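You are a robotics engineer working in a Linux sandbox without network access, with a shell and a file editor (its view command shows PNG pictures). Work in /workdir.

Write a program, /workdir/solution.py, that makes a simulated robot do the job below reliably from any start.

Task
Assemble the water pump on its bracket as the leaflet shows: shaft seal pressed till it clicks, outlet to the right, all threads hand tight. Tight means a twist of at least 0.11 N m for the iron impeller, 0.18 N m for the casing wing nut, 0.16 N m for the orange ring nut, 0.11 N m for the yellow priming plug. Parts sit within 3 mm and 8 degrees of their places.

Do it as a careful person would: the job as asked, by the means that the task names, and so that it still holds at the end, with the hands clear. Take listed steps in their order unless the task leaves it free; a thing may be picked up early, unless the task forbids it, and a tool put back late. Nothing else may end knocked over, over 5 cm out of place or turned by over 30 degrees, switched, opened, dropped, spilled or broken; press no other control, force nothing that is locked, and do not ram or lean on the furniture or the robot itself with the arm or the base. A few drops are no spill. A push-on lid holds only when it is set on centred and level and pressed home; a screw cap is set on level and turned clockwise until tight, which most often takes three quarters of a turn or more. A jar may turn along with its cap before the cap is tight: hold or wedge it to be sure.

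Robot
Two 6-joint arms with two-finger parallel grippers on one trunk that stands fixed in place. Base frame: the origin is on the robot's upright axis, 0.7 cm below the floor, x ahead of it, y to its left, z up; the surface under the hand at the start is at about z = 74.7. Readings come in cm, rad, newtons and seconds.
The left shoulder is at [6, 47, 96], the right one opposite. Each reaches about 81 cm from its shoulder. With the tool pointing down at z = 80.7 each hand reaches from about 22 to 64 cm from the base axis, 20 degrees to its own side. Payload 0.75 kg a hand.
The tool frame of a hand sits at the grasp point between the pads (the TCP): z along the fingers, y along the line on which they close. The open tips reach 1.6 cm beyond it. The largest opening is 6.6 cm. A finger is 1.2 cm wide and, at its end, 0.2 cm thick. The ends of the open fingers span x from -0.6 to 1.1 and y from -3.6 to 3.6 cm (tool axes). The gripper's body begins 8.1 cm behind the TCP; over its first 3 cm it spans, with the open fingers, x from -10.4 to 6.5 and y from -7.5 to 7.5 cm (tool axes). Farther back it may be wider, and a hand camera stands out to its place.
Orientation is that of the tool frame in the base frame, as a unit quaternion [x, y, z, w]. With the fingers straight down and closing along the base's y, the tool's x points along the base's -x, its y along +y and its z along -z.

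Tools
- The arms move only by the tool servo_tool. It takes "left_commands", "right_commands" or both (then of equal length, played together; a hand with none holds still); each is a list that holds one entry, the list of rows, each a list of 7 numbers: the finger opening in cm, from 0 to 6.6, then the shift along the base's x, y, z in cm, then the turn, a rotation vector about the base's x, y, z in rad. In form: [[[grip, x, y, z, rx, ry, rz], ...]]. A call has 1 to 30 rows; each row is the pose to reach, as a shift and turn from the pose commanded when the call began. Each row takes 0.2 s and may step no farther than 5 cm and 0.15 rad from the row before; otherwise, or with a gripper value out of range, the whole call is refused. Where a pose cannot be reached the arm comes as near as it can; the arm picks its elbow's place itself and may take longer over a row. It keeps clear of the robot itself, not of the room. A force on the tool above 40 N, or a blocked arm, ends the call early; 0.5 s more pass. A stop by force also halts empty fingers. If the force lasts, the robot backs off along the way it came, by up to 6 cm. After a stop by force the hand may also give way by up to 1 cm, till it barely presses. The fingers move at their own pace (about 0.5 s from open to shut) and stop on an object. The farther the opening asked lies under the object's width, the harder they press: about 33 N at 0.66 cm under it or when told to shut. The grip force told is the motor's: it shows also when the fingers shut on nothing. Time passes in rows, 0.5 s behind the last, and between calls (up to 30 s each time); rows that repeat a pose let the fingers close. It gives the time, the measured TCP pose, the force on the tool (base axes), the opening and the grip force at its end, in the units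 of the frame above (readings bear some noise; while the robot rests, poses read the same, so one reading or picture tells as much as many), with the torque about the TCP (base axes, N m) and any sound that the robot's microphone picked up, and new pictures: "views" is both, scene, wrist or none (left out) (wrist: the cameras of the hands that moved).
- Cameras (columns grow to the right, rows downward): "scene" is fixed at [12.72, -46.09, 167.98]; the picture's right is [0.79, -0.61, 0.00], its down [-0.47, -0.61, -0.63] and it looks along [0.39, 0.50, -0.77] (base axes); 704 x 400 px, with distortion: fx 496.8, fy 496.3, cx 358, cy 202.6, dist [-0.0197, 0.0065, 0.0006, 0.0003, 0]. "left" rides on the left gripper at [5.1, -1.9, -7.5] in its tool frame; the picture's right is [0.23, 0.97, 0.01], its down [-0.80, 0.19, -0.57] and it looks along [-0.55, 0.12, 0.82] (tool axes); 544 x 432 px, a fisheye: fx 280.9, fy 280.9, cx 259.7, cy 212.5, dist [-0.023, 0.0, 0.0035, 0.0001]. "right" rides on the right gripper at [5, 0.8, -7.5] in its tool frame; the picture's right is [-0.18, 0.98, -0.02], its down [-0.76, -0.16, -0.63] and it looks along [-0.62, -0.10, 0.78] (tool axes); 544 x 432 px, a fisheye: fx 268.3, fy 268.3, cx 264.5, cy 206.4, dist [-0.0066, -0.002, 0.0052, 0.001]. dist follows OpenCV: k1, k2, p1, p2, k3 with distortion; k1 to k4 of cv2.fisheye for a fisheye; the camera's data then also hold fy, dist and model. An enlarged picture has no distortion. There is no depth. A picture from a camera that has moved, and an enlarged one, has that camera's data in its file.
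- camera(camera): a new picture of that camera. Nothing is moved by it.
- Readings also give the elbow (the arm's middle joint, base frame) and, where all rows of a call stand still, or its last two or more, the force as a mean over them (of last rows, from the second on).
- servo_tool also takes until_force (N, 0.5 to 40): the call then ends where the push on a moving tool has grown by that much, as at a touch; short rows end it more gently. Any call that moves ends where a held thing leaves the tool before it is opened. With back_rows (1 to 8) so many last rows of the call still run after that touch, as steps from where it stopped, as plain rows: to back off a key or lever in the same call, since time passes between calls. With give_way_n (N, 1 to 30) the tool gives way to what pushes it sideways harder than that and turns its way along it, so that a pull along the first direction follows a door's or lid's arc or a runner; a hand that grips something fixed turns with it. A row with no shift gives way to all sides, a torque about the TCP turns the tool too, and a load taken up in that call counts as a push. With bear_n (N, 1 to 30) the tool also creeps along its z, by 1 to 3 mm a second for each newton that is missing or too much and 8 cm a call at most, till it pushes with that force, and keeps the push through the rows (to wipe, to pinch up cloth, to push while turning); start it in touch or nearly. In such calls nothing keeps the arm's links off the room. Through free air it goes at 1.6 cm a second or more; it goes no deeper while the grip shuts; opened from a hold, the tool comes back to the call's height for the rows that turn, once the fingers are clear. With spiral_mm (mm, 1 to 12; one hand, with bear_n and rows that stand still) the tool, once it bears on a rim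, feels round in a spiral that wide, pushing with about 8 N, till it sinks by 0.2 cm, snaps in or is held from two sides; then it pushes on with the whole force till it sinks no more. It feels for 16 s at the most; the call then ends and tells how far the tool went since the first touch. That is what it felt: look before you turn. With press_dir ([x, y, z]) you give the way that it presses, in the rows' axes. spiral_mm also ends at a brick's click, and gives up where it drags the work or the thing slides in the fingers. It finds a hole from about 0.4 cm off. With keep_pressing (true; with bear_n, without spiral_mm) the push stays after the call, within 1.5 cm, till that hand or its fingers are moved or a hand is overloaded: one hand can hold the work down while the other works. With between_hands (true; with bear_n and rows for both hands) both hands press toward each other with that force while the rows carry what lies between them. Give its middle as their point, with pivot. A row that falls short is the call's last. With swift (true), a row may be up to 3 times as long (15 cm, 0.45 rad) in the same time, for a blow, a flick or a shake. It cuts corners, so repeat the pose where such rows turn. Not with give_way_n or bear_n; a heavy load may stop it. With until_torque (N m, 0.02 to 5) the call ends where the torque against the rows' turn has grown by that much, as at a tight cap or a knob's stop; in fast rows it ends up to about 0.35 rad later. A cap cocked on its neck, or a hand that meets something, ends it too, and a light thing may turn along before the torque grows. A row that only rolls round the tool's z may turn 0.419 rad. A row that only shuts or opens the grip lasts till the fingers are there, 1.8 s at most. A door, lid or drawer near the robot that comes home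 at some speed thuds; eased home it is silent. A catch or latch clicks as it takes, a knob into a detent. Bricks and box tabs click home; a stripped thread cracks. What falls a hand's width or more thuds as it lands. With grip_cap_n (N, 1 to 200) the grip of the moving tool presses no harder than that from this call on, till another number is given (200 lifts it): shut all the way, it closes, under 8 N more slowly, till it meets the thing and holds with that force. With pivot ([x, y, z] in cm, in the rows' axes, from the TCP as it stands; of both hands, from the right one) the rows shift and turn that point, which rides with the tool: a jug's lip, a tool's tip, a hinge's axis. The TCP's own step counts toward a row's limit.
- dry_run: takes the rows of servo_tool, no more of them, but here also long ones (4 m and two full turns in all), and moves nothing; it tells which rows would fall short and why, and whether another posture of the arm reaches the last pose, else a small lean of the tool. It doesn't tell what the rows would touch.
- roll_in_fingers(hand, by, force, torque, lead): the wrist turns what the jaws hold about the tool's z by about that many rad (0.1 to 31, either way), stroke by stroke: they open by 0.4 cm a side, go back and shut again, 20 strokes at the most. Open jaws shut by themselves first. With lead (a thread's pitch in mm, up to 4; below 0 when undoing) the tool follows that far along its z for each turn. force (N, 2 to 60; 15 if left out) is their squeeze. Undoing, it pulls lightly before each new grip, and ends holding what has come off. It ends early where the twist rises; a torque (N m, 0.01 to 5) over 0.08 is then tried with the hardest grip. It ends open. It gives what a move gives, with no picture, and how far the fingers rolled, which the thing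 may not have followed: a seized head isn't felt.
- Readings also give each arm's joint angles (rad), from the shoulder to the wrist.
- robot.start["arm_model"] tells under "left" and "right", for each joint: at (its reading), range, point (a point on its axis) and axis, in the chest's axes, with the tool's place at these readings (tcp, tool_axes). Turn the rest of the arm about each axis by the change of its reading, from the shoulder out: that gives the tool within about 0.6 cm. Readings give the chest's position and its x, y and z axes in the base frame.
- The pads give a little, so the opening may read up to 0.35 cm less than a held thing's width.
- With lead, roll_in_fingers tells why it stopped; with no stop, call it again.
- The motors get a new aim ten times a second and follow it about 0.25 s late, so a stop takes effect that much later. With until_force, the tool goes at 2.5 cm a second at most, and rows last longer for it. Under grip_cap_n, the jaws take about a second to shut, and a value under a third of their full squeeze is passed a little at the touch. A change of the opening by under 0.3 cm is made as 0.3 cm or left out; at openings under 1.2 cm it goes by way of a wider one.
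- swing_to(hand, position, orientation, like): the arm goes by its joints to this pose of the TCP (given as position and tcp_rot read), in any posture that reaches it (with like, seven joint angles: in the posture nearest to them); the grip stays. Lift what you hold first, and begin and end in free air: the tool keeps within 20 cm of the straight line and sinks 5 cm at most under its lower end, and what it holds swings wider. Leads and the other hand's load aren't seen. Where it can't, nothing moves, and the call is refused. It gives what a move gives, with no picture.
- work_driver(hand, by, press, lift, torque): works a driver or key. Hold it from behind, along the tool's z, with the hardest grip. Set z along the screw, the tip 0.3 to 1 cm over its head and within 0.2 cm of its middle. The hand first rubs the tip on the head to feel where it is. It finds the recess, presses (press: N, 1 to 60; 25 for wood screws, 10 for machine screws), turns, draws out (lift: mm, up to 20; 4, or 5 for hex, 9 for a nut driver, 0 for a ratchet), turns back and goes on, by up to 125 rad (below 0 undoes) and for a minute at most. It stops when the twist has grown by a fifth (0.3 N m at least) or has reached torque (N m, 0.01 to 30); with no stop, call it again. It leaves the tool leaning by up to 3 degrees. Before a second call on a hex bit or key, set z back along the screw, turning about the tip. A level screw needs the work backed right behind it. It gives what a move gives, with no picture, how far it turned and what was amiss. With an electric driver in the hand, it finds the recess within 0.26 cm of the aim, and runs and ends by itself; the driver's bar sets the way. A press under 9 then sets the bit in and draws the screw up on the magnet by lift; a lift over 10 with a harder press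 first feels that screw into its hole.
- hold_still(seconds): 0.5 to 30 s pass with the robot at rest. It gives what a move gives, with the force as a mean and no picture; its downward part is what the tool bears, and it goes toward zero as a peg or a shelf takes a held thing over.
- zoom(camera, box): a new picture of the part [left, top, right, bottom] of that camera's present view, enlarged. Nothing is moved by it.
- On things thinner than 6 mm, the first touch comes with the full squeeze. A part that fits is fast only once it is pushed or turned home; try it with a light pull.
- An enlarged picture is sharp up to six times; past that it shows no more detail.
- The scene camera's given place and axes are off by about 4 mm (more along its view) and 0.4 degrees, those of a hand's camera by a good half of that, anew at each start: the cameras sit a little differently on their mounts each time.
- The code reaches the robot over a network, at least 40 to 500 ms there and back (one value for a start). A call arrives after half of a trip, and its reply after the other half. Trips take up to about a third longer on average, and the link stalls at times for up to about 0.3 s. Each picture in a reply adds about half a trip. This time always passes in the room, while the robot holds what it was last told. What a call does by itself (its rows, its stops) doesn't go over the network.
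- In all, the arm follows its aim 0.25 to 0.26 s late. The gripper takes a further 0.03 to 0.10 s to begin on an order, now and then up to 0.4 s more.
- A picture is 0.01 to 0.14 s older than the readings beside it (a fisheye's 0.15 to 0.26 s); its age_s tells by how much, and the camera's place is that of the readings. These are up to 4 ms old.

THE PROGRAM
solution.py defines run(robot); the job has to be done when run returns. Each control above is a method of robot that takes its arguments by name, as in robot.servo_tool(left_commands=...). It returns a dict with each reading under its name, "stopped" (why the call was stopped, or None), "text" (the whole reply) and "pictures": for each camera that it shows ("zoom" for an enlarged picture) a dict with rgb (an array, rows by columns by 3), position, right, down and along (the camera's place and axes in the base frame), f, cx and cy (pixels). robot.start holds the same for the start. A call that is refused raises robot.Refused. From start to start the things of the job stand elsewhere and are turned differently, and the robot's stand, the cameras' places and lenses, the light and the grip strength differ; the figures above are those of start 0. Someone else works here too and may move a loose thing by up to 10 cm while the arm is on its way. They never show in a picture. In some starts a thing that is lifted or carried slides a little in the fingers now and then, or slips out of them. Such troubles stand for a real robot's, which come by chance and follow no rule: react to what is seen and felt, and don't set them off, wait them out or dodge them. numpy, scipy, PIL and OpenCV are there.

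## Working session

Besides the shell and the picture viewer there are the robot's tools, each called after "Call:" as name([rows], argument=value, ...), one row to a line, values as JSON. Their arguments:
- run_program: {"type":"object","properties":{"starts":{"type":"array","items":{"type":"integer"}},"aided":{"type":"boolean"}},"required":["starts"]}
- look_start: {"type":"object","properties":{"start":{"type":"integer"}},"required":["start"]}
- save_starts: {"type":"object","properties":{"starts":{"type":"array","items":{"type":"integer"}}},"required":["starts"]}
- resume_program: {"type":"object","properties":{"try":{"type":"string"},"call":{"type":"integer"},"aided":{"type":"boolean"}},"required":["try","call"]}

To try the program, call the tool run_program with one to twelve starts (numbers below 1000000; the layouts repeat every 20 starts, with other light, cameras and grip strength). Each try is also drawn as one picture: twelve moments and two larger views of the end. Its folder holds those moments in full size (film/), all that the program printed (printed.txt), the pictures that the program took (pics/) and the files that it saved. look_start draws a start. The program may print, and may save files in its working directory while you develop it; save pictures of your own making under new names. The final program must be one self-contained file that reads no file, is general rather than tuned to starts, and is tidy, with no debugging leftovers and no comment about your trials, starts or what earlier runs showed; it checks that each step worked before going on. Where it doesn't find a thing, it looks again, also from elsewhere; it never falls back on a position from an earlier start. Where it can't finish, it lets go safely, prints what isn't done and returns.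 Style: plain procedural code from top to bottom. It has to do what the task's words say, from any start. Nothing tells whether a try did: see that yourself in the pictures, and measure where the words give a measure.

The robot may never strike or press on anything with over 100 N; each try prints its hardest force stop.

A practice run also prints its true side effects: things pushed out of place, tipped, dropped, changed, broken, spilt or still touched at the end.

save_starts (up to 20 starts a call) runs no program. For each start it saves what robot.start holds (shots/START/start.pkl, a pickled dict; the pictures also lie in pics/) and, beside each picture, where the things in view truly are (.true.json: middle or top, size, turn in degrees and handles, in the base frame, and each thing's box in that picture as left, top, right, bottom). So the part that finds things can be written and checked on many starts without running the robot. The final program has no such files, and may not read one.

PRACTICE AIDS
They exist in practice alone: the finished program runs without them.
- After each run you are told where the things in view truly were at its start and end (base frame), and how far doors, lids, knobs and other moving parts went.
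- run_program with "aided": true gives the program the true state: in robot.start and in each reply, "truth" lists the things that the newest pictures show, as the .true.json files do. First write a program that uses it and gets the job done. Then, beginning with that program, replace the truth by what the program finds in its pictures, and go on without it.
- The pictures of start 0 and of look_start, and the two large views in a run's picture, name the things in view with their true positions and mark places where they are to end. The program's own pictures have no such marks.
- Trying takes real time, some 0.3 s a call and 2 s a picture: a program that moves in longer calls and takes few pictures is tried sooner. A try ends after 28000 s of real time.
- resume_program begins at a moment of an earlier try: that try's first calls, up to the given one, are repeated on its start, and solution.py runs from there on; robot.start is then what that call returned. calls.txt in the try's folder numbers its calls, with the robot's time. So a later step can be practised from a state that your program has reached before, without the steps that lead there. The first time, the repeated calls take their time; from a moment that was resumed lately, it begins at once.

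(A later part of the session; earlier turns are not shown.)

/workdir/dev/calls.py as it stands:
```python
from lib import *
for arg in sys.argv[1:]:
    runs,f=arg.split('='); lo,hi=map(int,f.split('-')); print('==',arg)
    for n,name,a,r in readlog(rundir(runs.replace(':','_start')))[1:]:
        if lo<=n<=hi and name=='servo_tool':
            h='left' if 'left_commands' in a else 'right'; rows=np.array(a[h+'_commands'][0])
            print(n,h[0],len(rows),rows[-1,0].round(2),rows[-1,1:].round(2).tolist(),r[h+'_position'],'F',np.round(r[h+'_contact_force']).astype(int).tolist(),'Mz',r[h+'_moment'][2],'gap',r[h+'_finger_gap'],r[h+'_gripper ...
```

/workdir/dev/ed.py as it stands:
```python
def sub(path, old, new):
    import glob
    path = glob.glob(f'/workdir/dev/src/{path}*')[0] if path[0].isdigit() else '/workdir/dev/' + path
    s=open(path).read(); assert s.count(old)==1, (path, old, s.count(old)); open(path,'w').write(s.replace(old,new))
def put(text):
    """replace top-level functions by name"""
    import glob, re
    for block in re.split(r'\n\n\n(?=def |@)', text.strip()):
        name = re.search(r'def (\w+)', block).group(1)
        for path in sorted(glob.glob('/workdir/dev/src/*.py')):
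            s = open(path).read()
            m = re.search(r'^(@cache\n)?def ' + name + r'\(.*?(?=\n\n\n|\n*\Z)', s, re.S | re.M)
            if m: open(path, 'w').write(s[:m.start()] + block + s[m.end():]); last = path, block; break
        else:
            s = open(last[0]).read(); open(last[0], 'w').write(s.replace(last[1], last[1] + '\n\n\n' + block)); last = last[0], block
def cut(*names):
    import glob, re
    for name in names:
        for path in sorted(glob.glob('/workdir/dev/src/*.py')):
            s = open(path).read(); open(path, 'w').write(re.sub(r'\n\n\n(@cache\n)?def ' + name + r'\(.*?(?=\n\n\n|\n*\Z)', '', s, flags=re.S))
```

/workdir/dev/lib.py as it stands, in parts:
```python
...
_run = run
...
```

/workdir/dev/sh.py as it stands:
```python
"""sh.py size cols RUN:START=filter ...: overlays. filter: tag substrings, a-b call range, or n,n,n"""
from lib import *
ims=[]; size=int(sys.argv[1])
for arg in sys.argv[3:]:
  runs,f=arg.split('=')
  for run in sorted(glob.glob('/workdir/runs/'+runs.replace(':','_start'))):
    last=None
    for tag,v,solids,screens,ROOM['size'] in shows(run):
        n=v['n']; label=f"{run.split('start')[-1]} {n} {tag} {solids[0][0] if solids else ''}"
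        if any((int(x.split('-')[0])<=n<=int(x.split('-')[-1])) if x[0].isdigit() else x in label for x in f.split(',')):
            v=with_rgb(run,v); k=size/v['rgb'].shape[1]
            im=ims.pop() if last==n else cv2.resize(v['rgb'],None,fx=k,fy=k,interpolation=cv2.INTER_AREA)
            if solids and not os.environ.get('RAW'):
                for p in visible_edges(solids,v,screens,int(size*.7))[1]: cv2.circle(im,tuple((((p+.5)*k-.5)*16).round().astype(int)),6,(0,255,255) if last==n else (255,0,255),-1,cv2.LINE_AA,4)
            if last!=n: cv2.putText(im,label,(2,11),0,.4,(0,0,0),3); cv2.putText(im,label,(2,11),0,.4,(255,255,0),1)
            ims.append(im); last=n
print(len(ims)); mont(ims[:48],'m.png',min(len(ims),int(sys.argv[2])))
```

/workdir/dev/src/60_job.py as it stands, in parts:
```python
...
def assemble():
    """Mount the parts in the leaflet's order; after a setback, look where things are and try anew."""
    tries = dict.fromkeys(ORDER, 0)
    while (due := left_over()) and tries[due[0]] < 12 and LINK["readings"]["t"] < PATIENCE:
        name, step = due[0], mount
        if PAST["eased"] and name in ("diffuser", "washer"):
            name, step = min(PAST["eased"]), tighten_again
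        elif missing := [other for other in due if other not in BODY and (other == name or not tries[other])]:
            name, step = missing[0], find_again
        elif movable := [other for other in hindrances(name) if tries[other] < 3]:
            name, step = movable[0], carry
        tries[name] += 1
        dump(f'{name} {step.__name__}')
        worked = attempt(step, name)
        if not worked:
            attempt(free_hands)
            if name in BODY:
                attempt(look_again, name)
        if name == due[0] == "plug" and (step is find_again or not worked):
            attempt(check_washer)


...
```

```bash
cd /workdir/dev; cat > t3.py <<'E'
from ed import *
sub('60', 'tries[due[0]] < 12', 'tries[due[0]] < 16')
E
python3 t3.py; cat > e14.py <<'E'
def experiment(robot):
    global PATIENCE
    PATIENCE = 5500
    _run(robot)
E
./b e14; python3 -c "import lib"
```

```text
(no output)
```

Call:
run_program(starts=[300,302,304,305,307,309,312,314,316,317], aided=true)

```text
start 300: the program ran to its end; ended at 3288 s after 2069 calls; force stops 0; side effects: none; picture: runs/036_start300/film.png
truly, at the start (base frame, cm): brass shim middle [49.9, -13.3, 76.5], turned -85.0 degrees; cream diffuser middle [32.5, 10.5, 77.1], turned -14.0 degrees; red neck ring middle [24.3, 22.1, 75.0]; large casing gasket middle [59.7, -16.6, 76.6], turned -84.0 degrees; blue pump casing middle [57.8, 22.4, 78.0], turned -81.0 degrees; check valve middle [66.8, -36.0, 75.8], turned 68.0 degrees; grey hose tail middle [55.2, 40.3, 76.9], turned -66.0 degrees; green plug washer middle [46.4, -20.4, 75.8], turned -61.0 degrees; shaft seal middle [61.8, -25.5, 76.2], turned 6.0 degrees; iron impeller middle [42.5, 22.3, 76.0], turned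 -14.0 degrees; casing wing nut middle [36.0, -6.1, 75.4], turned 39.0 degrees; casing wing nut middle [38.0, -1.1, 75.4], turned 82.0 degrees; casing wing nut middle [37.4, -15.2, 75.4], turned 139.0 degrees; orange ring nut middle [39.5, 36.5, 75.7], turned 112.0 degrees; yellow priming plug middle [73.9, -21.5, 75.8], turned -130.0 degrees; yellow tee spanner middle [54.2, -37.1, 79.9], turned 8.0 degrees
truly, at the end (base frame, cm): large casing gasket middle [48.5, 2.0, 78.0], turned -91.0 degrees; blue pump casing middle [48.7, 0.7, 81.5], turned -82.0 degrees; grey hose tail middle [48.6, 1.9, 87.2], turned -160.0 degrees; green plug washer middle [49.4, -4.2, 82.6], turned -30.0 degrees; casing wing nut middle [47.7, 7.6, 83.2], turned -116.0 degrees; casing wing nut middle [44.1, -1.5, 83.2], turned 48.0 degrees; casing wing nut middle [53.8, -0.1, 83.2], turned -159.0 degrees; orange ring nut middle [48.5, 1.9, 84.8], turned 75.0 degrees; yellow priming plug middle [49.4, -4.2, 83.1], turned -16.0 degrees; rubber grommet middle [39.0, 59.5, 76.5], turned -108.0 degrees; dowel sleeve middle [41.2, -54.9, 75.5], turned -58.0 degrees; rubber intake sleeve middle [45.5, -41.7, 76.1], turned -30.0 degrees; dowel sleeve middle [45.7, -54.4, 75.5], turned -95.0 degrees; friction spring middle [43.1, 62.0, 76.1], turned -84.0 degrees; yellow tee spanner middle [54.2, -37.1, 79.9], turned 8.0 degrees; starter shim middle [40.1, 67.0, 76.6], turned -82.0 degrees
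Setback at 997 s: the wing nut 1 is not where it was
The pump is assembled.
real 5125 cpu 219 pics 308 mem 445

start 302: the program ran to its end; ended at 3492 s after 2259 calls; force stops 0; side effects: none; picture: runs/036_start302/film.png
truly, at the start (base frame, cm): brass shim middle [49.1, -24.9, 75.4], turned -90.0 degrees; cream diffuser middle [37.1, -5.7, 76.0], turned -147.0 degrees; red neck ring middle [45.8, 14.6, 73.8]; large casing gasket middle [58.7, -28.6, 75.5], turned -96.0 degrees; blue pump casing middle [62.1, 6.1, 76.9], turned -91.0 degrees; check valve middle [34.2, -24.5, 74.6], turned 8.0 degrees; grey hose tail middle [50.2, 4.7, 75.7], turned 58.0 degrees; green plug washer middle [43.5, -27.5, 74.6], turned -59.0 degrees; shaft seal middle [72.3, -39.0, 74.1], turned 171.0 degrees; iron impeller middle [67.4, 19.2, 74.8], turned -81.0 degrees; casing wing nut middle [37.1, 5.8, 74.3], turned -21.0 degrees; casing wing nut middle [29.5, -40.9, 74.3], turned -7.0 degrees; casing wing nut middle [43.7, -15.8, 74.4], turned 75.0 degrees; orange ring nut middle [45.6, 36.9, 74.6], turned 33.0 degrees; yellow priming plug middle [63.8, -18.3, 74.6], turned 150.0 degrees; yellow tee spanner middle [47.4, -47.7, 78.7], turned -6.0 degrees
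truly, at the end (base frame, cm): brass shim middle [51.3, -8.4, 78.0], turned -80.0 degrees; cream diffuser middle [51.2, -8.4, 79.3], turned -126.0 degrees; red neck ring middle [51.1, -8.5, 80.3]; large casing gasket middle [51.2, -8.4, 76.9], turned -71.0 degrees; blue pump casing middle [51.1, -9.6, 80.4], turned -96.0 degrees; check valve middle [51.2, -8.4, 84.2], turned 108.0 degrees; grey hose tail middle [51.3, -8.4, 86.2], turned 97.0 degrees; green plug washer middle [50.6, -14.7, 81.5], turned -155.0 degrees; shaft seal middle [51.2, -8.4, 77.4], turned -119.0 degrees; iron impeller middle [51.2, -8.4, 79.5], turned -59.0 degrees; casing wing nut middle [51.8, -2.7, 82.1], turned 123.0 degrees; casing wing nut middle [46.0, -10.8, 82.1], turned 5.0 degrees; casing wing nut middle [55.9, -11.7, 82.1], turned 13.0 degrees; orange ring nut middle [51.2, -8.4, 83.8], turned 111.0 degrees; yellow priming plug middle [50.6, -14.7, 82.0], turned 140.0 degrees; yellow tee spanner middle [47.4, -47.7, 78.7], turned -6.0 degrees
Setback at 1064 s: the neck ring is not seen in its place
The pump is assembled.
real 5506 cpu 241 pics 333 mem 453

start 304: the program ran to its end; ended at 3600 s after 2184 calls; force stops 2, the hardest at 40 N; side effects: none; picture: runs/036_start304/film.png
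truly, at the start (base frame, cm): brass shim middle [45.4, -22.2, 74.6], turned -91.0 degrees; cream diffuser middle [38.5, 9.4, 76.1], turned 92.0 degrees; red neck ring middle [29.5, 33.2, 73.8]; large casing gasket middle [59.0, -24.9, 75.5], turned -88.0 degrees; blue pump casing middle [60.7, 12.1, 77.0], turned -91.0 degrees; check valve middle [64.0, -12.0, 74.6], turned 92.0 degrees; grey hose tail middle [29.8, 15.8, 75.8], turned -16.0 degrees; green plug washer middle [44.7, -29.7, 74.6], turned -103.0 degrees; shaft seal middle [62.6, -41.1, 74.1], turned -105.0 degrees; iron impeller middle [70.9, 34.8, 74.8], turned 4.0 degrees; casing wing nut middle [56.6, -37.0, 74.3], turned 128.0 degrees; casing wing nut middle [38.9, -5.3, 74.3], turned -138.0 degrees; casing wing nut middle [29.1, -39.2, 74.3], turned -23.0 degrees; orange ring nut middle [46.2, 28.6, 74.6], turned 178.0 degrees; yellow priming plug middle [43.9, -9.0, 75.2], turned -19.0 degrees; yellow tee spanner middle [50.8, -44.7, 79.0], turned 0.0 degrees
truly, at the end (base frame, cm): brass shim middle [51.0, -5.2, 78.2], turned -34.0 degrees; cream diffuser middle [51.0, -5.2, 79.4], turned 92.0 degrees; large casing gasket middle [51.0, -5.1, 77.0], turned -131.0 degrees; blue pump casing middle [51.0, -6.5, 80.6], turned -91.0 degrees; check valve middle [51.0, -5.2, 84.5], turned 106.0 degrees; grey hose tail middle [51.0, -5.2, 86.7], turned -32.0 degrees; green plug washer middle [50.9, -11.7, 81.8], turned -84.0 degrees; shaft seal middle [51.0, -5.2, 77.5], turned -46.0 degrees; iron impeller middle [51.0, -5.2, 79.6], turned 9.0 degrees; casing wing nut middle [45.8, -8.1, 82.4], turned 142.0 degrees; casing wing nut middle [56.1, -8.2, 82.4], turned -165.0 degrees; casing wing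 nut middle [51.0, 0.7, 82.4], turned 80.0 degrees; orange ring nut middle [51.0, -5.2, 84.1], turned -54.0 degrees; yellow priming plug middle [50.9, -11.7, 82.3], turned 125.0 degrees; yellow tee spanner middle [50.8, -44.7, 79.0], turned 0.0 degrees; rubber intake sleeve middle [37.1, -55.7, 74.8], turned -112.0 degrees
Setback at 1066 s: the gasket does not sit in its place
The pump is assembled.
real 5472 cpu 213 pics 301 mem 462

start 305: the program ran to its end; ended at 3266 s after 1747 calls; force stops 0; side effects: none; picture: runs/036_start305/film.png
truly, at the start (base frame, cm): brass shim middle [51.7, -24.3, 74.2], turned -88.0 degrees; cream diffuser middle [33.6, 28.3, 75.6], turned 178.0 degrees; red neck ring middle [63.8, -12.7, 73.5]; large casing gasket middle [60.0, -26.7, 75.1], turned -84.0 degrees; blue pump casing middle [45.9, 5.1, 76.5], turned -42.0 degrees; check valve middle [37.2, -11.4, 74.3], turned -145.0 degrees; grey hose tail middle [43.9, 20.4, 75.3], turned 86.0 degrees; green plug washer middle [48.5, -33.9, 74.2], turned -98.0 degrees; shaft seal middle [68.7, -41.8, 73.8], turned -81.0 degrees; iron impeller middle [60.8, 27.9, 74.5], turned -176.0 degrees; casing wing nut middle [29.8, -13.1, 73.9], turned -50.0 degrees; casing wing nut middle [68.9, -29.7, 73.9], turned 66.0 degrees; casing wing nut middle [46.2, -26.0, 74.9], turned 15.0 degrees; orange ring nut middle [36.9, -3.5, 74.2], turned 85.0 degrees; yellow priming plug middle [58.8, -17.0, 74.3], turned 77.0 degrees; yellow tee spanner middle [52.9, -47.6, 78.4], turned 6.0 degrees
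truly, at the end (base frame, cm): brass shim middle [48.8, -8.2, 77.6], turned -68.0 degrees; red neck ring middle [48.6, -8.4, 79.8]; large casing gasket middle [48.8, -8.3, 76.5], turned -152.0 degrees; blue pump casing middle [48.9, -9.5, 79.9], turned -84.0 degrees; check valve middle [48.7, -8.3, 83.6], turned -49.0 degrees; grey hose tail middle [48.7, -8.3, 85.5], turned 2.0 degrees; green plug washer middle [49.4, -14.4, 80.9], turned -75.0 degrees; iron impeller middle [48.8, -8.3, 78.9], turned -18.0 degrees; casing wing nut middle [53.9, -10.5, 81.5], turned 171.0 degrees; casing wing nut middle [44.3, -11.6, 81.6], turned -39.0 degrees; casing wing nut middle [48.2, -2.7, 81.6], turned -173.0 degrees; orange ring nut middle [48.7, -8.3, 83.2], turned -104.0 degrees; yellow priming plug middle [49.4, -14.4, 81.4], turned 26.0 degrees; rubber grommet middle [34.8, 49.3, 74.9], turned -115.0 degrees; rubber grommet middle [37.7, 52.3, 75.0], turned -82.0 degrees; rubber grommet middle [33.9, 57.2, 74.9], turned -97.0 degrees
The pump is assembled.
real 5173 cpu 204 pics 273 mem 427

start 307: the program ran to its end; ended at 3131 s after 1941 calls; force stops 1, the hardest at 49 N; side effects: none; picture: runs/036_start307/film.png
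truly, at the start (base frame, cm): brass shim middle [41.5, -14.4, 74.4], turned -95.0 degrees; cream diffuser middle [43.5, 19.5, 75.7], turned 90.0 degrees; red neck ring middle [52.0, 33.5, 73.6]; large casing gasket middle [54.4, -21.2, 75.2], turned -99.0 degrees; blue pump casing middle [57.0, 14.5, 76.6], turned -87.0 degrees; check valve middle [26.0, -9.0, 74.4], turned -6.0 degrees; grey hose tail middle [36.5, 33.0, 75.5], turned -32.0 degrees; green plug washer middle [44.4, -25.8, 74.4], turned -90.0 degrees; shaft seal middle [55.6, -36.9, 73.9], turned 159.0 degrees; iron impeller middle [59.8, 27.4, 74.6], turned -135.0 degrees; casing wing nut middle [36.4, -7.3, 74.1], turned -103.0 degrees; casing wing nut middle [31.0, -27.2, 74.1], turned 109.0 degrees; casing wing nut middle [31.8, 0.2, 74.1], turned 139.0 degrees; orange ring nut middle [27.7, 8.1, 74.4], turned -166.0 degrees; yellow priming plug middle [42.2, -4.6, 75.0], turned -175.0 degrees; yellow tee spanner middle [42.3, -39.6, 78.5], turned -9.0 degrees
truly, at the end (base frame, cm): brass shim middle [48.3, -0.5, 77.7], turned -140.0 degrees; cream diffuser middle [48.2, -0.5, 78.9], turned -8.0 degrees; red neck ring middle [48.1, -0.4, 79.9]; large casing gasket middle [48.3, -0.6, 76.6], turned -45.0 degrees; blue pump casing middle [48.0, -1.7, 80.0], turned -99.0 degrees; grey hose tail middle [48.2, -0.5, 85.6], turned 20.0 degrees; green plug washer middle [47.2, -6.6, 81.1], turned -77.0 degrees; shaft seal middle [48.2, -0.5, 77.1], turned -134.0 degrees; iron impeller middle [48.2, -0.5, 79.1], turned -119.0 degrees; casing wing nut middle [43.1, -2.6, 81.7], turned -119.0 degrees; casing wing nut middle [52.6, -4.0, 81.7], turned 101.0 degrees; casing wing nut middle [49.1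, 5.0, 81.6], turned 59.0 degrees; orange ring nut middle [48.2, -0.5, 83.3], turned 178.0 degrees; yellow priming plug middle [47.2, -6.6, 81.6], turned -52.0 degrees; yellow tee spanner middle [42.3, -39.6, 78.5], turned -9.0 degrees; dowel sleeve middle [31.1, -45.7, 74.1], turned -139.0 degrees
Setback at 2414 s: the right arm has not got to its goal: stopped in row 27 (right hand): the force on the tool passed its limit at 49 N (the readings are from after the stop); the commanded pose is now the measured one
The pump is assembled.
real 5242 cpu 298 pics 292 mem 447

start 309: the program ran to its end; ended at 2966 s after 1749 calls; force stops 0; side effects: none; picture: runs/036_start309/film.png
truly, at the start (base frame, cm): brass shim middle [43.5, -20.6, 75.5], turned -92.0 degrees; cream diffuser middle [62.1, -8.6, 76.9], turned -178.0 degrees; red neck ring middle [50.0, -15.0, 74.7]; large casing gasket middle [55.6, -25.0, 76.3], turned -102.0 degrees; blue pump casing middle [65.0, 15.5, 77.7], turned -99.0 degrees; check valve middle [33.4, 1.2, 75.5], turned 122.0 degrees; grey hose tail middle [70.5, 31.6, 76.6], turned -30.0 degrees; green plug washer middle [47.2, -27.7, 75.5], turned -114.0 degrees; shaft seal middle [68.1, -33.7, 75.0], turned -151.0 degrees; iron impeller middle [50.1, 27.8, 75.7], turned 131.0 degrees; casing wing nut middle [48.1, 3.2, 75.7], turned 166.0 degrees; casing wing nut middle [40.4, -16.8, 76.1], turned -136.0 degrees; casing wing nut middle [39.1, -35.4, 75.2], turned 13.0 degrees; orange ring nut middle [30.6, 17.4, 75.5], turned 32.0 degrees; yellow priming plug middle [40.4, -25.9, 76.4], turned -45.0 degrees; yellow tee spanner middle [44.9, -43.2, 79.7], turned -9.0 degrees
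truly, at the end (base frame, cm): brass shim middle [50.8, -4.1, 78.8], turned -40.0 degrees; cream diffuser middle [50.7, -4.1, 80.0], turned -158.0 degrees; red neck ring middle [50.7, -4.3, 81.0]; large casing gasket middle [50.7, -4.2, 77.7], turned -66.0 degrees; blue pump casing middle [50.5, -5.4, 81.1], turned -99.0 degrees; check valve middle [50.8, -4.2, 84.8], turned 157.0 degrees; grey hose tail middle [50.8, -4.2, 86.8], turned -99.0 degrees; green plug washer middle [49.7, -10.2, 82.2], turned -101.0 degrees; shaft seal middle [50.7, -4.2, 78.2], turned -129.0 degrees; iron impeller middle [50.7, -4.2, 80.2], turned 22.0 degrees; casing wing nut middle [45.5, -6.2, 82.8], turned -32.0 degrees; casing wing nut middle [55.1, -7.7, 82.8], turned 1.0 degrees; casing wing nut middle [51.6, 1.4, 82.8], turned -53.0 degrees; orange ring nut middle [50.7, -4.2, 84.4], turned -16.0 degrees; yellow priming plug middle [49.8, -10.3, 82.7], turned -105.0 degrees; yellow tee spanner middle [44.9, -43.2, 79.7], turned -9.0 degrees
The pump is assembled.
real 5037 cpu 226 pics 277 mem 430

start 312: the program ran to its end; ended at 3359 s after 1989 calls; force stops 0; side effects: none; picture: runs/036_start312/film.png
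truly, at the start (base frame, cm): brass shim middle [43.5, -19.7, 75.0], turned -87.0 degrees; cream diffuser middle [29.8, 17.4, 76.4], turned -74.0 degrees; red neck ring middle [35.0, 34.3, 74.2]; large casing gasket middle [59.4, -19.9, 75.8], turned -87.0 degrees; blue pump casing middle [55.9, 14.0, 77.2], turned -20.0 degrees; check valve middle [63.3, -31.4, 75.1], turned 34.0 degrees; grey hose tail middle [36.6, 8.1, 76.1], turned 170.0 degrees; green plug washer middle [47.7, -18.8, 75.0], turned -84.0 degrees; shaft seal middle [74.6, -26.1, 74.5], turned -27.0 degrees; iron impeller middle [71.7, 32.9, 75.2], turned 20.0 degrees; casing wing nut middle [46.8, -25.1, 75.6], turned -158.0 degrees; casing wing nut middle [34.0, -3.8, 74.7], turned 72.0 degrees; casing wing nut middle [56.9, -10.2, 74.7], turned 107.0 degrees; orange ring nut middle [33.5, 28.1, 75.0], turned 3.0 degrees; yellow priming plug middle [42.7, 2.2, 75.6], turned -106.0 degrees; yellow tee spanner middle [51.1, -40.4, 79.1], turned 3.0 degrees
truly, at the end (base frame, cm): brass shim middle [49.3, -1.0, 78.4], turned -8.0 degrees; cream diffuser middle [49.3, -0.9, 79.6], turned 18.0 degrees; large casing gasket middle [49.3, -0.9, 77.3], turned -37.0 degrees; blue pump casing middle [49.3, -2.2, 80.7], turned -88.0 degrees; check valve middle [49.3, -0.9, 84.4], turned 127.0 degrees; grey hose tail middle [49.3, -1.0, 86.4], turned 157.0 degrees; green plug washer middle [49.6, -7.1, 81.7], turned -6.0 degrees; casing wing nut middle [54.3, -3.5, 82.4], turned -36.0 degrees; casing wing nut middle [49.0, 4.7, 82.4], turned 88.0 degrees; casing wing nut middle [44.5, -4.0, 82.4], turned 11.0 degrees; orange ring nut middle [49.3, -0.9, 84.0], turned 34.0 degrees; yellow priming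 plug middle [49.5, -7.1, 82.3], turned -45.0 degrees; rubber intake sleeve middle [41.5, -43.3, 75.2], turned -103.0 degrees; dowel sleeve middle [40.7, -48.9, 74.7], turned -134.0 degrees; dowel sleeve middle [36.0, -55.6, 74.7], turned -33.0 degrees; yellow tee spanner middle [51.1, -40.4, 79.1], turned 3.0 degrees
Setback at 2630 s: the fingers have missed the washer
Setback at 2654 s: the fingers have missed the washer
The pump is assembled.
real 5216 cpu 275 pics 293 mem 438

start 314: the program ran to its end; ended at 3941 s after 2114 calls; force stops 0; side effects: none; picture: runs/036_start314/film.png
truly, at the start (base frame, cm): brass shim middle [41.6, -23.1, 75.8], turned -108.0 degrees; cream diffuser middle [37.1, -4.9, 77.3], turned 11.0 degrees; red neck ring middle [46.9, 38.9, 75.0]; large casing gasket middle [56.0, -28.4, 76.7], turned -104.0 degrees; blue pump casing middle [60.2, 9.2, 78.2], turned 82.0 degrees; check valve middle [28.6, -36.1, 75.9], turned 92.0 degrees; grey hose tail middle [54.5, 31.6, 77.0], turned 33.0 degrees; green plug washer middle [41.3, -27.4, 75.9], turned -93.0 degrees; shaft seal middle [54.2, -37.1, 76.3], turned -6.0 degrees; iron impeller middle [41.8, 21.2, 76.1], turned 67.0 degrees; casing wing nut middle [66.2, -10.6, 75.5], turned -177.0 degrees; casing wing nut middle [51.3, 5.1, 75.5], turned 44.0 degrees; casing wing nut middle [36.6, -24.8, 76.5], turned 120.0 degrees; orange ring nut middle [30.8, 3.8, 75.8], turned -156.0 degrees; yellow priming plug middle [45.8, -11.8, 76.5], turned 161.0 degrees; yellow tee spanner middle [42.4, -45.4, 80.5], turned -12.0 degrees
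truly, at the end (base frame, cm): brass shim middle [50.6, -6.7, 79.4], turned -150.0 degrees; cream diffuser middle [50.6, -6.7, 80.7], turned 14.0 degrees; large casing gasket middle [50.6, -6.7, 78.3], turned 52.0 degrees; blue pump casing middle [50.3, -8.0, 81.9], turned -102.0 degrees; grey hose tail middle [50.5, -6.7, 87.9], turned 63.0 degrees; green plug washer middle [49.2, -13.1, 83.0], turned -155.0 degrees; shaft seal middle [50.6, -6.7, 78.7], turned -17.0 degrees; iron impeller middle [50.6, -6.7, 80.9], turned -26.0 degrees; casing wing nut middle [51.9, -0.9, 83.7], turned 113.0 degrees; casing wing nut middle [55.0, -10.7, 83.7], turned -143.0 degrees; casing wing nut middle [45.0, -8.6, 83.7], turned 54.0 degrees; orange ring nut middle [50.6, -6.7, 85.4], turned -28.0 degrees; yellow priming plug middle [49.2, -13.1, 83.5], turned -11.0 degrees; yellow tee spanner middle [42.4, -45.4, 80.5], turned -12.0 degrees; rubber intake sleeve middle [29.0, -52.8, 76.1], turned -117.0 degrees; dowel sleeve middle [24.6, -55.5, 75.6], turned -148.0 degrees
The pump is assembled.
real 5654 cpu 233 pics 314 mem 491

start 316: the program ran to its end; ended at 3138 s after 2044 calls; force stops 1, the hardest at 40 N; side effects: none; picture: runs/036_start316/film.png
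truly, at the start (base frame, cm): brass shim middle [52.7, -26.4, 76.8], turned -93.0 degrees; cream diffuser middle [37.9, -3.6, 77.4], turned -18.0 degrees; red neck ring middle [52.8, 30.8, 75.2]; large casing gasket middle [61.0, -30.1, 76.9], turned -88.0 degrees; blue pump casing middle [58.7, 5.1, 78.3], turned -166.0 degrees; check valve middle [57.7, -17.3, 76.6], turned -180.0 degrees; grey hose tail middle [32.0, 7.1, 77.2], turned -11.0 degrees; green plug washer middle [51.1, -35.1, 76.0], turned -101.0 degrees; shaft seal middle [47.0, -30.1, 76.5], turned 95.0 degrees; iron impeller middle [41.5, 31.5, 76.2], turned -96.0 degrees; casing wing nut middle [77.8, -31.9, 75.7], turned 179.0 degrees; casing wing nut middle [49.5, -45.7, 75.7], turned -154.0 degrees; casing wing nut middle [27.3, -36.7, 75.7], turned -65.0 degrees; orange ring nut middle [66.3, 22.8, 76.0], turned -130.0 degrees; yellow priming plug middle [48.9, -21.1, 76.1], turned 78.0 degrees; yellow tee spanner middle [54.1, -50.2, 80.6], turned 1.0 degrees
truly, at the end (base frame, cm): brass shim middle [53.4, -10.6, 79.5], turned -147.0 degrees; cream diffuser middle [53.3, -10.7, 80.7], turned -33.0 degrees; red neck ring middle [53.3, -10.6, 81.7]; large casing gasket middle [53.4, -10.7, 78.3], turned 2.0 degrees; blue pump casing middle [53.3, -11.9, 81.8], turned -89.0 degrees; check valve middle [53.4, -10.7, 85.6], turned 120.0 degrees; grey hose tail middle [53.4, -10.7, 87.7], turned -41.0 degrees; green plug washer middle [53.4, -17.0, 82.9], turned -50.0 degrees; shaft seal middle [53.3, -10.7, 78.8], turned 127.0 degrees; casing wing nut middle [48.4, -13.6, 83.5], turned -53.0 degrees; casing wing nut middle [53.2, -5.0, 83.5], turned -158.0 degrees; casing wing nut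 middle [58.4, -13.5, 83.5], turned -137.0 degrees; orange ring nut middle [53.3, -10.7, 85.2], turned -26.0 degrees; yellow priming plug middle [53.4, -17.0, 83.4], turned 20.0 degrees; rubber grommet middle [43.5, 50.3, 76.6], turned -75.0 degrees; rubber grommet middle [44.4, 47.0, 76.6], turned -80.0 degrees
Setback at 468 s: the right arm has not got to its goal: stopped in row 5 (right hand): the held thing left the tool; the commanded pose is now the measured one
Setback at 2051 s: the wing nut 3 is not where it was
The pump is assembled.
real 5040 cpu 264 pics 317 mem 442

start 317: the program ran to its end; ended at 3152 s after 1755 calls; force stops 0; side effects: none; picture: runs/036_start317/film.png
truly, at the start (base frame, cm): brass shim middle [46.1, -17.5, 75.6], turned -93.0 degrees; cream diffuser middle [32.9, 5.2, 77.0], turned 131.0 degrees; red neck ring middle [43.0, 42.8, 74.9]; large casing gasket middle [59.4, -23.1, 76.5], turned -96.0 degrees; blue pump casing middle [61.7, 20.6, 77.9], turned 21.0 degrees; check valve middle [60.9, -40.7, 75.7], turned -3.0 degrees; grey hose tail middle [73.1, 31.3, 76.7], turned -5.0 degrees; green plug washer middle [43.6, -21.7, 75.6], turned -95.0 degrees; shaft seal middle [71.9, -40.2, 75.2], turned -166.0 degrees; iron impeller middle [58.3, 36.9, 75.9], turned 167.0 degrees; casing wing nut middle [65.0, -8.5, 75.3], turned -16.0 degrees; casing wing nut middle [36.8, -4.5, 75.3], turned 128.0 degrees; casing wing nut middle [41.1, -7.1, 75.3], turned 70.0 degrees; orange ring nut middle [47.5, 22.1, 75.6], turned 177.0 degrees; yellow priming plug middle [63.0, 0.7, 75.7], turned -115.0 degrees; yellow tee spanner middle [48.0, -42.0, 79.9], turned -6.0 degrees
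truly, at the end (base frame, cm): brass shim middle [52.5, -2.7, 79.0], turned -40.0 degrees; cream diffuser middle [52.4, -2.7, 80.2], turned 125.0 degrees; red neck ring middle [52.3, -2.8, 81.2]; large casing gasket middle [52.5, -2.7, 77.9], turned -134.0 degrees; blue pump casing middle [52.3, -3.9, 81.3], turned -97.0 degrees; check valve middle [60.9, -40.7, 75.7], turned -3.0 degrees; grey hose tail middle [73.1, 31.3, 76.7], turned -5.0 degrees; green plug washer middle [51.9, -8.8, 82.4], turned -131.0 degrees; shaft seal middle [52.4, -2.7, 78.3], turned -128.0 degrees; iron impeller middle [52.4, -2.7, 80.4], turned 12.0 degrees; casing wing nut middle [47.3, -5.0, 83.0], turned -117.0 degrees; casing wing nut middle [53.1, 2.9, 83.0], turned -6.0 degrees; casing wing nut middle [57.0, -6.1, 83.0], turned 61.0 degrees; orange ring nut middle [47.5, 22.1, 75.6], turned 177.0 degrees; yellow priming plug middle [63.7, -0.7, 75.7], turned -63.0 degrees; yellow tee spanner middle [48.0, -42.0, 79.9], turned -6.0 degrees
Setback at 2772 s: the fingers have missed the plug
Setback at 2792 s: no grip reaches the plug
Setback at 2816 s: no grip reaches the plug
Setback at 2840 s: no grip reaches the plug
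Setback at 2864 s: no grip reaches the plug
Setback at 2888 s: no grip reaches the plug
Setback at 2910 s: no grip reaches the plug
Setback at 2933 s: no grip reaches the plug
Setback at 2956 s: no grip reaches the plug
Setback at 2979 s: no grip reaches the plug
Setback at 3002 s: no grip reaches the plug
Setback at 3026 s: no grip reaches the plug
Setback at 3050 s: no grip reaches the plug
Setback at 3073 s: no grip reaches the plug
Setback at 3098 s: no grip reaches the plug
Setback at 3121 s: no grip reaches the plug
Not mounted: plug, valve, hose tail, ring nut
real 4407 cpu 386 pics 280 mem 380
```

```bash
cd /workdir/dev; ./lg 036:317 'STATE|SETBACK' | head -30; ./lg 036:317 'plug|at grip|gap' | tail -120 | head -30;  ./lg 036:307 'STATE|SETBACK|!!'
```

```text
== 036_start317
196 STATE seal mount
246 STATE shim mount
288 STATE impeller mount
464 STATE gasket mount
539 STATE diffuser mount
589 STATE neck ring mount
647 STATE casing mount
683 STATE casing mount
744 STATE wing nut 1 mount
995 STATE wing nut 2 mount
1283 STATE wing nut 3 mount
1314 STATE wing nut 3 mount
1489 STATE wing nut 1 tighten_again
1509 STATE wing nut 2 tighten_again
1542 STATE washer mount
1601 STATE plug mount
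1623 SETBACK the fingers have missed the plug 
1632 STATE plug mount
1632 SETBACK no grip reaches the plug 
1640 STATE plug mount
1640 SETBACK no grip reaches the plug 
1648 STATE plug mount
1648 SETBACK no grip reaches the plug 
1656 STATE plug mount
1656 SETBACK no grip reaches the plug 
1664 STATE plug mount
1664 SETBACK no grip reaches the plug 
1672 STATE plug mount
1672 SETBACK no grip reaches the plug 
1632 STATE plug mount
1632 plan plug .00 None inf 
1632 plan plug .25 ('left', False, ([56., 56.]), (3.2)) 70.72 
1632 plan plug -.25 ('right', False, ([53., 53.]), (2.2)) 77.28 
1632 plan plug .55 ('right', False, ([51., 48.]), (2.2)) 81.08 
1632 plan plug -.55 ('right', False, ([53., 53.]), (2.2)) 100.55 
1632 SETBACK no grip reaches the plug 
1637 inspect plug [62.74 -1.76 .34] tilt 62.66 .26
1640 STATE plug mount
1640 plan plug .00 None inf 
1640 plan plug .25 None inf 
1640 plan plug -.25 None inf 
1640 plan plug .55 ('right', False, ([51., 48.]), (2.2)) 74.21 
1640 plan plug -.55 ('right', False, ([51., 51.]), (2.2)) 91.61 
1640 SETBACK no grip reaches the plug 
1645 inspect plug [62.72 -1.7 .29] tilt 63.18 .20
1648 STATE plug mount
1648 plan plug .00 None inf 
1648 plan plug .25 None inf 
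1648 plan plug -.25 None inf 
1648 plan plug .55 None inf 
1648 plan plug -.55 None inf 
1648 SETBACK no grip reaches the plug 
1653 inspect plug [62.78 -1.75 .31] tilt 62.73 .26
1656 STATE plug mount
1656 plan plug .00 None inf 
1656 plan plug .25 None inf 
1656 plan plug -.25 None inf 
1656 plan plug .55 ('right', False, ([51., 48.]), (2.2)) 73.23 
1656 plan plug -.55 None inf 
== 036_start307
193 STATE seal mount
236 !! heard: snap
239 STATE shim mount
288 STATE impeller mount
471 STATE gasket mount
519 STATE diffuser mount
577 STATE neck ring mount
623 STATE casing mount
684 STATE wing nut 1 mount
916 STATE wing nut 2 mount
1159 !! (right hand): the torque grew by the amount asked
1164 STATE wing nut 3 mount
1376 !! (right hand): the torque grew by the amount asked
1381 STATE wing nut 1 tighten_again
1393 STATE wing nut 2 tighten_again
1425 STATE washer mount
1464 STATE plug mount
1465 !! (right hand): F 49 N 
1465 SETBACK the right arm has not got to its goal: (right hand): F 49 N 
1473 STATE plug mount
1514 STATE plug mount
1684 !! (right hand): the torque grew by the amount asked
1689 STATE valve mount
1743 STATE hose tail mount
1791 STATE ring nut mount
1933 !! (right hand): the torque grew by the amount asked
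```

```bash
cd /workdir/dev; ./lg 036:317 . 1601-1632; python3 calls.py 036:317=1601-1626; python3 t_blk.py 036:317 1601 plug 1615 1622; ./lg 036:307 . 1460-1480; python3 calls.py 036:307=1462-1468; python3 t_blk.py 036:307 1464 plug 1465; python3 sh.py 360 5 036:317=1602-1640 036:307=1464-1480
```

```text
== 036_start317
1601 SEATED washer [-.2 -.1 0 1. -.4 1. ] ([51.9, -8.8, 82.4], -131.0, 0)
1601 STATE plug mount
1601 plan plug .00 ('left', False, ([52., 44.]), (3.2)) 26.45 
1601 plan plug .25 ('left', False, ([48., 48.]), (3.2)) 55.60 
1601 plan plug -.25 ('left', False, ([51., 51.]), (2.8)) 59.03 
1601 plan plug .55 ('right', False, ([50., 50]), (3.2)) 85.88 
1601 plan plug -.55 ('left', False, ([48., 48.]), (3.2)) 49.95 
1604 sight plug [-.23 -2.33 1.04 -2.08 1.81 .06] .19
1608 sight plug [-.51 -1.67 .25 .8 .36 .36] .18
1622 at grip [-1.53 -2.26 -11.07] 7.70
1623 gap .00 3.18 25.40
1623 SETBACK the fingers have missed the plug 
1628 inspect plug [62.61 -1.81 .44] tilt 61.58 -.03
1632 inspect washer [51.65 -9.3 7.94] tilt .13 .04
1632 STATE plug mount
1632 plan plug .00 None inf 
1632 plan plug .25 ('left', False, ([56., 56.]), (3.2)) 70.72 
1632 plan plug -.25 ('right', False, ([53., 53.]), (2.2)) 77.28 
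1632 plan plug .55 ('right', False, ([51., 48.]), (2.2)) 81.08 
1632 plan plug -.55 ('right', False, ([53., 53.]), (2.2)) 100.55 
1632 SETBACK no grip reaches the plug 
== 036:317=1601-1626
1602 r 18 2.98 [-22.19, -37.72, 12.62, -0.06, 0.15, -0.66] [30.46, -46.34, 102.33] F [7, 0, 2] Mz -0.01 gap 2.97 0.0
1603 l 22 4.18 [31.5, -47.59, -22.78, -0.62, -0.58, -0.39] [61.17, 0.44, 78.95] F [-12, 7, 6] Mz -0.09 gap 4.2 0.0
1605 l 1 4.18 [-0.29, -0.03, -0.6, 0.01, -0.01, 0.0] [61.42, 0.51, 78.86] F [3, -2, 3] Mz -0.14 gap 4.2 0.0
1606 l 1 4.18 [-0.33, -0.06, -0.44, 0.0, 0.0, -0.0] [61.0, 0.41, 78.3] F [4, -2, 2] Mz -0.12 gap 4.2 0.1
1607 l 1 4.18 [0.06, 0.03, -0.12, -0.0, -0.01, 0.01] [61.04, 0.47, 78.19] F [2, 0, 3] Mz -0.08 gap 4.2 0.1
1609 l 1 4.18 [0.04, 0.0, -0.31, -0.0, -0.02, 0.01] [61.12, 0.42, 78.06] F [2, -1, 4] Mz -0.15 gap 4.2 0.1
1610 l 1 4.18 [-0.07, -0.02, -0.5, -0.0, -0.01, 0.01] [61.27, 0.49, 77.89] F [2, -1, 5] Mz -0.11 gap 4.2 0.0
1611 l 1 4.18 [-0.25, -0.12, -0.5, 0.01, -0.01, -0.01] [61.32, 0.5, 77.83] F [-5, 4, 11] Mz -0.17 gap 4.2 0.1
1612 l 1 4.18 [-0.29, -0.13, -0.62, 0.01, -0.01, -0.01] [61.42, 0.47, 77.8] F [2, 2, 10] Mz -0.25 gap 4.2 0.0
1613 l 1 4.18 [-0.4, -0.1, -0.58, 0.02, -0.0, -0.02] [61.45, 0.43, 77.82] F [0, 1, 12] Mz 0.15 gap 4.2 0.1
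1614 l 1 4.18 [-0.47, -0.06, -0.64, 0.02, 0.0, -0.02] [61.45, 0.46, 77.78] F [10, -2, 12] Mz -0.26 gap 4.2 0.1
1615 l 1 4.18 [-0.38, -0.08, -0.48, 0.02, -0.0, -0.02] [61.42, 0.44, 77.79] F [12, -5, 11] Mz 0.4 gap 4.2 0.0
1616 l 1 4.18 [-0.42, -0.05, -0.57, 0.02, -0.0, -0.02] [61.39, 0.45, 77.76] F [10, -4, 13] Mz 0.69 gap 4.2 0.0
1617 l 1 4.18 [-0.34, -0.05, -0.47, 0.02, -0.01, -0.02] [61.37, 0.45, 77.76] F [13, -6, 15] Mz 0.97 gap 4.2 0.0
1618 l 1 4.18 [0.21, -0.07, 0.72, 0.0, -0.0, -0.02] [61.33, 0.5, 77.71] F [10, -4, 12] Mz 1.12 gap 4.2 0.1
1619 l 1 4.18 [-0.1, -0.23, 0.75, 0.0, 0.0, -0.02] [61.16, 0.62, 77.69] F [10, -6, 10] Mz 1.01 gap 4.2 0.0
1620 l 1 4.18 [-0.4, -0.25, -0.33, -0.0, -0.01, 0.0] [61.31, 0.62, 77.87] F [22, -10, 7] Mz 0.47 gap 4.2 0.0
1621 l 1 4.18 [-0.27, -0.19, -0.04, -0.01, 0.02, 0.0] [61.24, 0.59, 77.85] F [19, -6, 7] Mz 0.64 gap 4.2 0.0
1622 l 1 4.18 [-0.2, -0.16, -0.05, -0.01, 0.01, 0.01] [61.19, 0.64, 77.77] F [22, -9, 8] Mz 0.32 gap 4.2 0.0
1623 l 2 0.0 [0.0, 0.0, 0.0, 0.0, 0.0, 0.0] [61.18, 0.65, 77.77] F [12, -3, 10] Mz 0.79 gap 0.0 25.4
1624 l 2 1.0 [0.0, 0.0, 0.0, 0.0, 0.0, 0.0] [61.17, 0.67, 77.76] F [12, -3, 11] Mz 0.82 gap 0.99 0.1
1625 l 14 1.0 [4.12, 1.61, 9.97, -0.13, -0.01, 0.14] [61.48, 0.41, 82.15] F [16, -10, -10] Mz 0.12 gap 0.99 0.0
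1626 l 11 6.6 [-1.24, 5.96, -2.26, 0.45, -0.15, -0.54] [60.51, 6.27, 82.58] F [2, -1, 3] Mz -0.12 gap 6.57 0.0
1615 left [62.46  1.43 78.07] crowd [0.73] [12.2, -4.6, 11.4] [0.48, 1.7, 0.4]
    bracket 0.82 [ 1.87 -5.78 -9.85] [53.03  2.44 84.7 ] | rev 0.43 [ 5.45 -3.35 -6.65] [53.38  2.53 79.33]
    diffuser 1.58 [ 2.36 -4.7  -6.28] [55.21  1.24 81.88] | rev 0.56 [ 3.37 -5.35 -4.91] [55.03 -0.1  80.65]
    gasket 1.7 [ 6.42 -3.05 -8.03] [52.03  3.57 79.3 ] | rev 0.93 [ 7.09 -3.75 -6.12] [52.38  1.89 78.03]
    impeller 2.19 [ 2.15 -4.06 -3.72] [57.11  0.27 80.32] | rev 1.66 [ 4.52 -5.62 -3.83] [54.75 -0.95 79.33]
    neck ring 2.43 [ 1.81 -7.6  -7.3 ] [53.81 -0.52 84.04] | rev 1.84 [ 3.51 -7.47 -5.03] [53.99 -1.75 81.49]
    plug 0.72 [0.83 2.14 1.5 ] [63.63  2.29 75.74] | rev 0.55 [1.2  1.47 1.98] [63.38  1.46 75.49]
    wing nut 1 0.5 [ 1.9  -4.75 -7.3 ] [54.92  1.79 82.81] | rev -0.22 [ 1.68 -4.89 -8.45] [54.35  2.35 83.67]
    casing 0.44 [ 4.9  -3.05 -8.03] [53.09  3.58 80.39] | rev -0.01 [ 6.01 -2.96 -7.21] [52.82  3.17 79.09]
    obst 5.87 [  1.9    7.6  -10.02] [58.41 13.42 79.27] bench 1.1441049178798295
1622 left [62.21  1.57 78.1 ] crowd [0.83] [22.1, -9.1, 7.7] [0.71, 2.12, 0.32]
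    bracket 0.95 [ 1.87 -5.78 -9.85] [52.9   2.83 84.86] | rev 0.82 [ 5.42 -3.59 -6.18] [53.38  2.53 79.33]
    diffuser 1.66 [ 2.36 -4.7  -6.28] [55.    1.59 81.98] | rev 0.67 [ 3.42 -5.49 -4.72] [54.78  0.07 80.65]
    gasket 1.9 [ 1.4  -3.44 -1.28] [59.01 -0.39 79.24] | rev 1.16 [ 7.26 -4.01 -5.6 ] [52.21  1.91 77.86]
    impeller 2.21 [ 2.15 -4.06 -3.72] [56.85  0.58 80.39] | rev 1.71 [ 4.46 -5.69 -3.59] [54.57 -0.73 79.33]
    neck ring 2.58 [ 1.81 -7.6  -7.3 ] [53.56 -0.15 84.14] | rev 1.93 [ 3.47 -7.57 -4.79] [53.79 -1.56 81.49]
    plug 0.8 [0.79 2.14 1.5 ] [63.42  2.42 75.8 ] | rev 0.63 [1.01 1.47 2.23] [63.38  1.46 75.49]
    wing nut 1 0.26 [ 1.9  -4.75 -7.3 ] [54.74  2.15 82.93] | rev -0.24 [ 1.66 -5.06 -8.07] [54.35  2.35 83.67]
    casing 0.79 [ 2.36 -4.7  -6.28] [55.    1.59 81.98] | rev 0.29 [ 3.07 -4.86 -5.21] [55.02  0.86 80.93]
    obst 5.98 [ 6.42  3.02 -8.94] [54.04  9.51 77.58] bench 1.1781679306479589
== 036_start307
1460 down [.1 .2 .7] [-2.3, -1.6, 2.2] ([47.3, -6.6, 81.2], -80.0, 0)
1461 watch [.2 -.2 0 0 0 .1] -.03 sway [-.6 .2 -.6] off [-.2 -.1 0 -.4 -.6 2.3]
1464 SEATED washer [-.2 .3 0 -.8 -.8 1.6] ([47.3, -6.6, 81.1], -80.0, 0)
1464 STATE plug mount
1464 plan plug .00 ('right', False, ([20., 20]), (3.0)) 18.54 
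1464 plan plug .25 ('right', False, ([20., 20]), (2.2)) 14.26 
1464 plan plug -.25 ('right', False, ([21., 21.]), (3.1)) 15.96 
1464 plan plug .55 ('right', False, ([20., 20]), (2.2)) 12.30 
1464 plan plug -.55 ('right', False, ([20., 20]), (2.7)) 14.47 
1465 !! (right hand): F 49 N 
1465 SETBACK the right arm has not got to its goal: (right hand): F 49 N 
1470 inspect plug [40.62 -4.67 1.41] tilt 89.33 .25
1473 inspect washer [46.9 -6.73 7.84] tilt .31 .05
1473 STATE plug mount
1473 plan plug .00 ('right', False, ([24., 24.]), (3.1)) 17.98 
1473 plan plug .25 ('right', False, ([20., 20]), (2.2)) 16.65 
1473 plan plug -.25 ('right', False, ([24., 24.]), (3.0)) 16.32 
1473 plan plug .55 ('right', False, ([20., 20]), (2.2)) 12.45 
1473 plan plug -.55 ('right', False, ([14., 14.]), (2.7)) 13.71 
1475 sight plug [-3.31 .36 -.13 -1.14 -2.8 -1.31] .17
== 036:307=1462-1468
1462 r 2 2.88 [0.0, 0.0, 0.0, 0.0, 0.0, 0.0] [47.61, -6.52, 82.57] F [-12, -12, 1] Mz 0.01 gap 2.87 0.0
1463 r 7 2.88 [0.04, 0.21, 5.02, 0.02, -0.02, 0.0] [47.59, -6.7, 85.59] F [1, 1, -7] Mz -0.03 gap 2.87 0.1
1465 r 27 3.66 [-6.41, 1.34, -8.97, -0.59, -0.31, 2.77] [41.75, -4.96, 82.17] F [-1, -1, 6] Mz 0.11 gap 3.57 0.0
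1466 r 2 4.57 [0.0, 0.0, 0.0, 0.0, 0.0, 0.0] [41.78, -4.97, 82.24] F [-3, -4, 1] Mz 0.03 gap 4.58 0.1
1467 r 8 4.57 [0.31, 0.44, 6.37, 0.04, -0.03, 0.0] [41.92, -4.6, 87.04] F [1, 0, -7] Mz 0.06 gap 4.58 0.0
1468 r 24 6.6 [-0.81, -3.37, -4.9, 0.76, 0.54, -2.56] [41.3, -7.47, 84.44] F [1, 3, 4] Mz 0.07 gap 6.58 0.0
1465 right [41.45 -4.8  81.97] crowd [0.9] [-1.3, -1.4, 5.9] [0.35, -0.05, 0.11]
    bracket 0.46 [ 0.83 -1.72  1.5 ] [42.1  -2.77 80.79] | rev 0.38 [ 1.21 -1.61  1.68] [42.52 -2.74 80.75]
    casing 0.05 [ 0.83 -1.72  1.5 ] [42.1  -2.77 80.79] | rev 0.05 [ 0.78 -1.79  1.55] [42.04 -2.72 80.73]
    diffuser 2.32 [ 0.83 -1.72  1.5 ] [42.1  -2.77 80.79] | rev 2.45 [ 2.46 -1.66  3.73] [44.28 -2.11 79.24]
    washer 2.49 [0.98 2.36 0.75] [43.34 -6.64 81.65] | rev 2.22 [3.03 3.46 2.09] [45.95 -6.9  81.1 ]
    wing nut 3 0.09 [ 0.83 -1.72  1.5 ] [42.1  -2.77 80.79] | rev 0.1 [ 0.94 -1.88  1.52] [42.14 -2.59 80.81]
    obst 6.61 [ 1.74  3.99 -3.  ] [43.34 -8.28 85.48] bench 7.242431318018049
10
```

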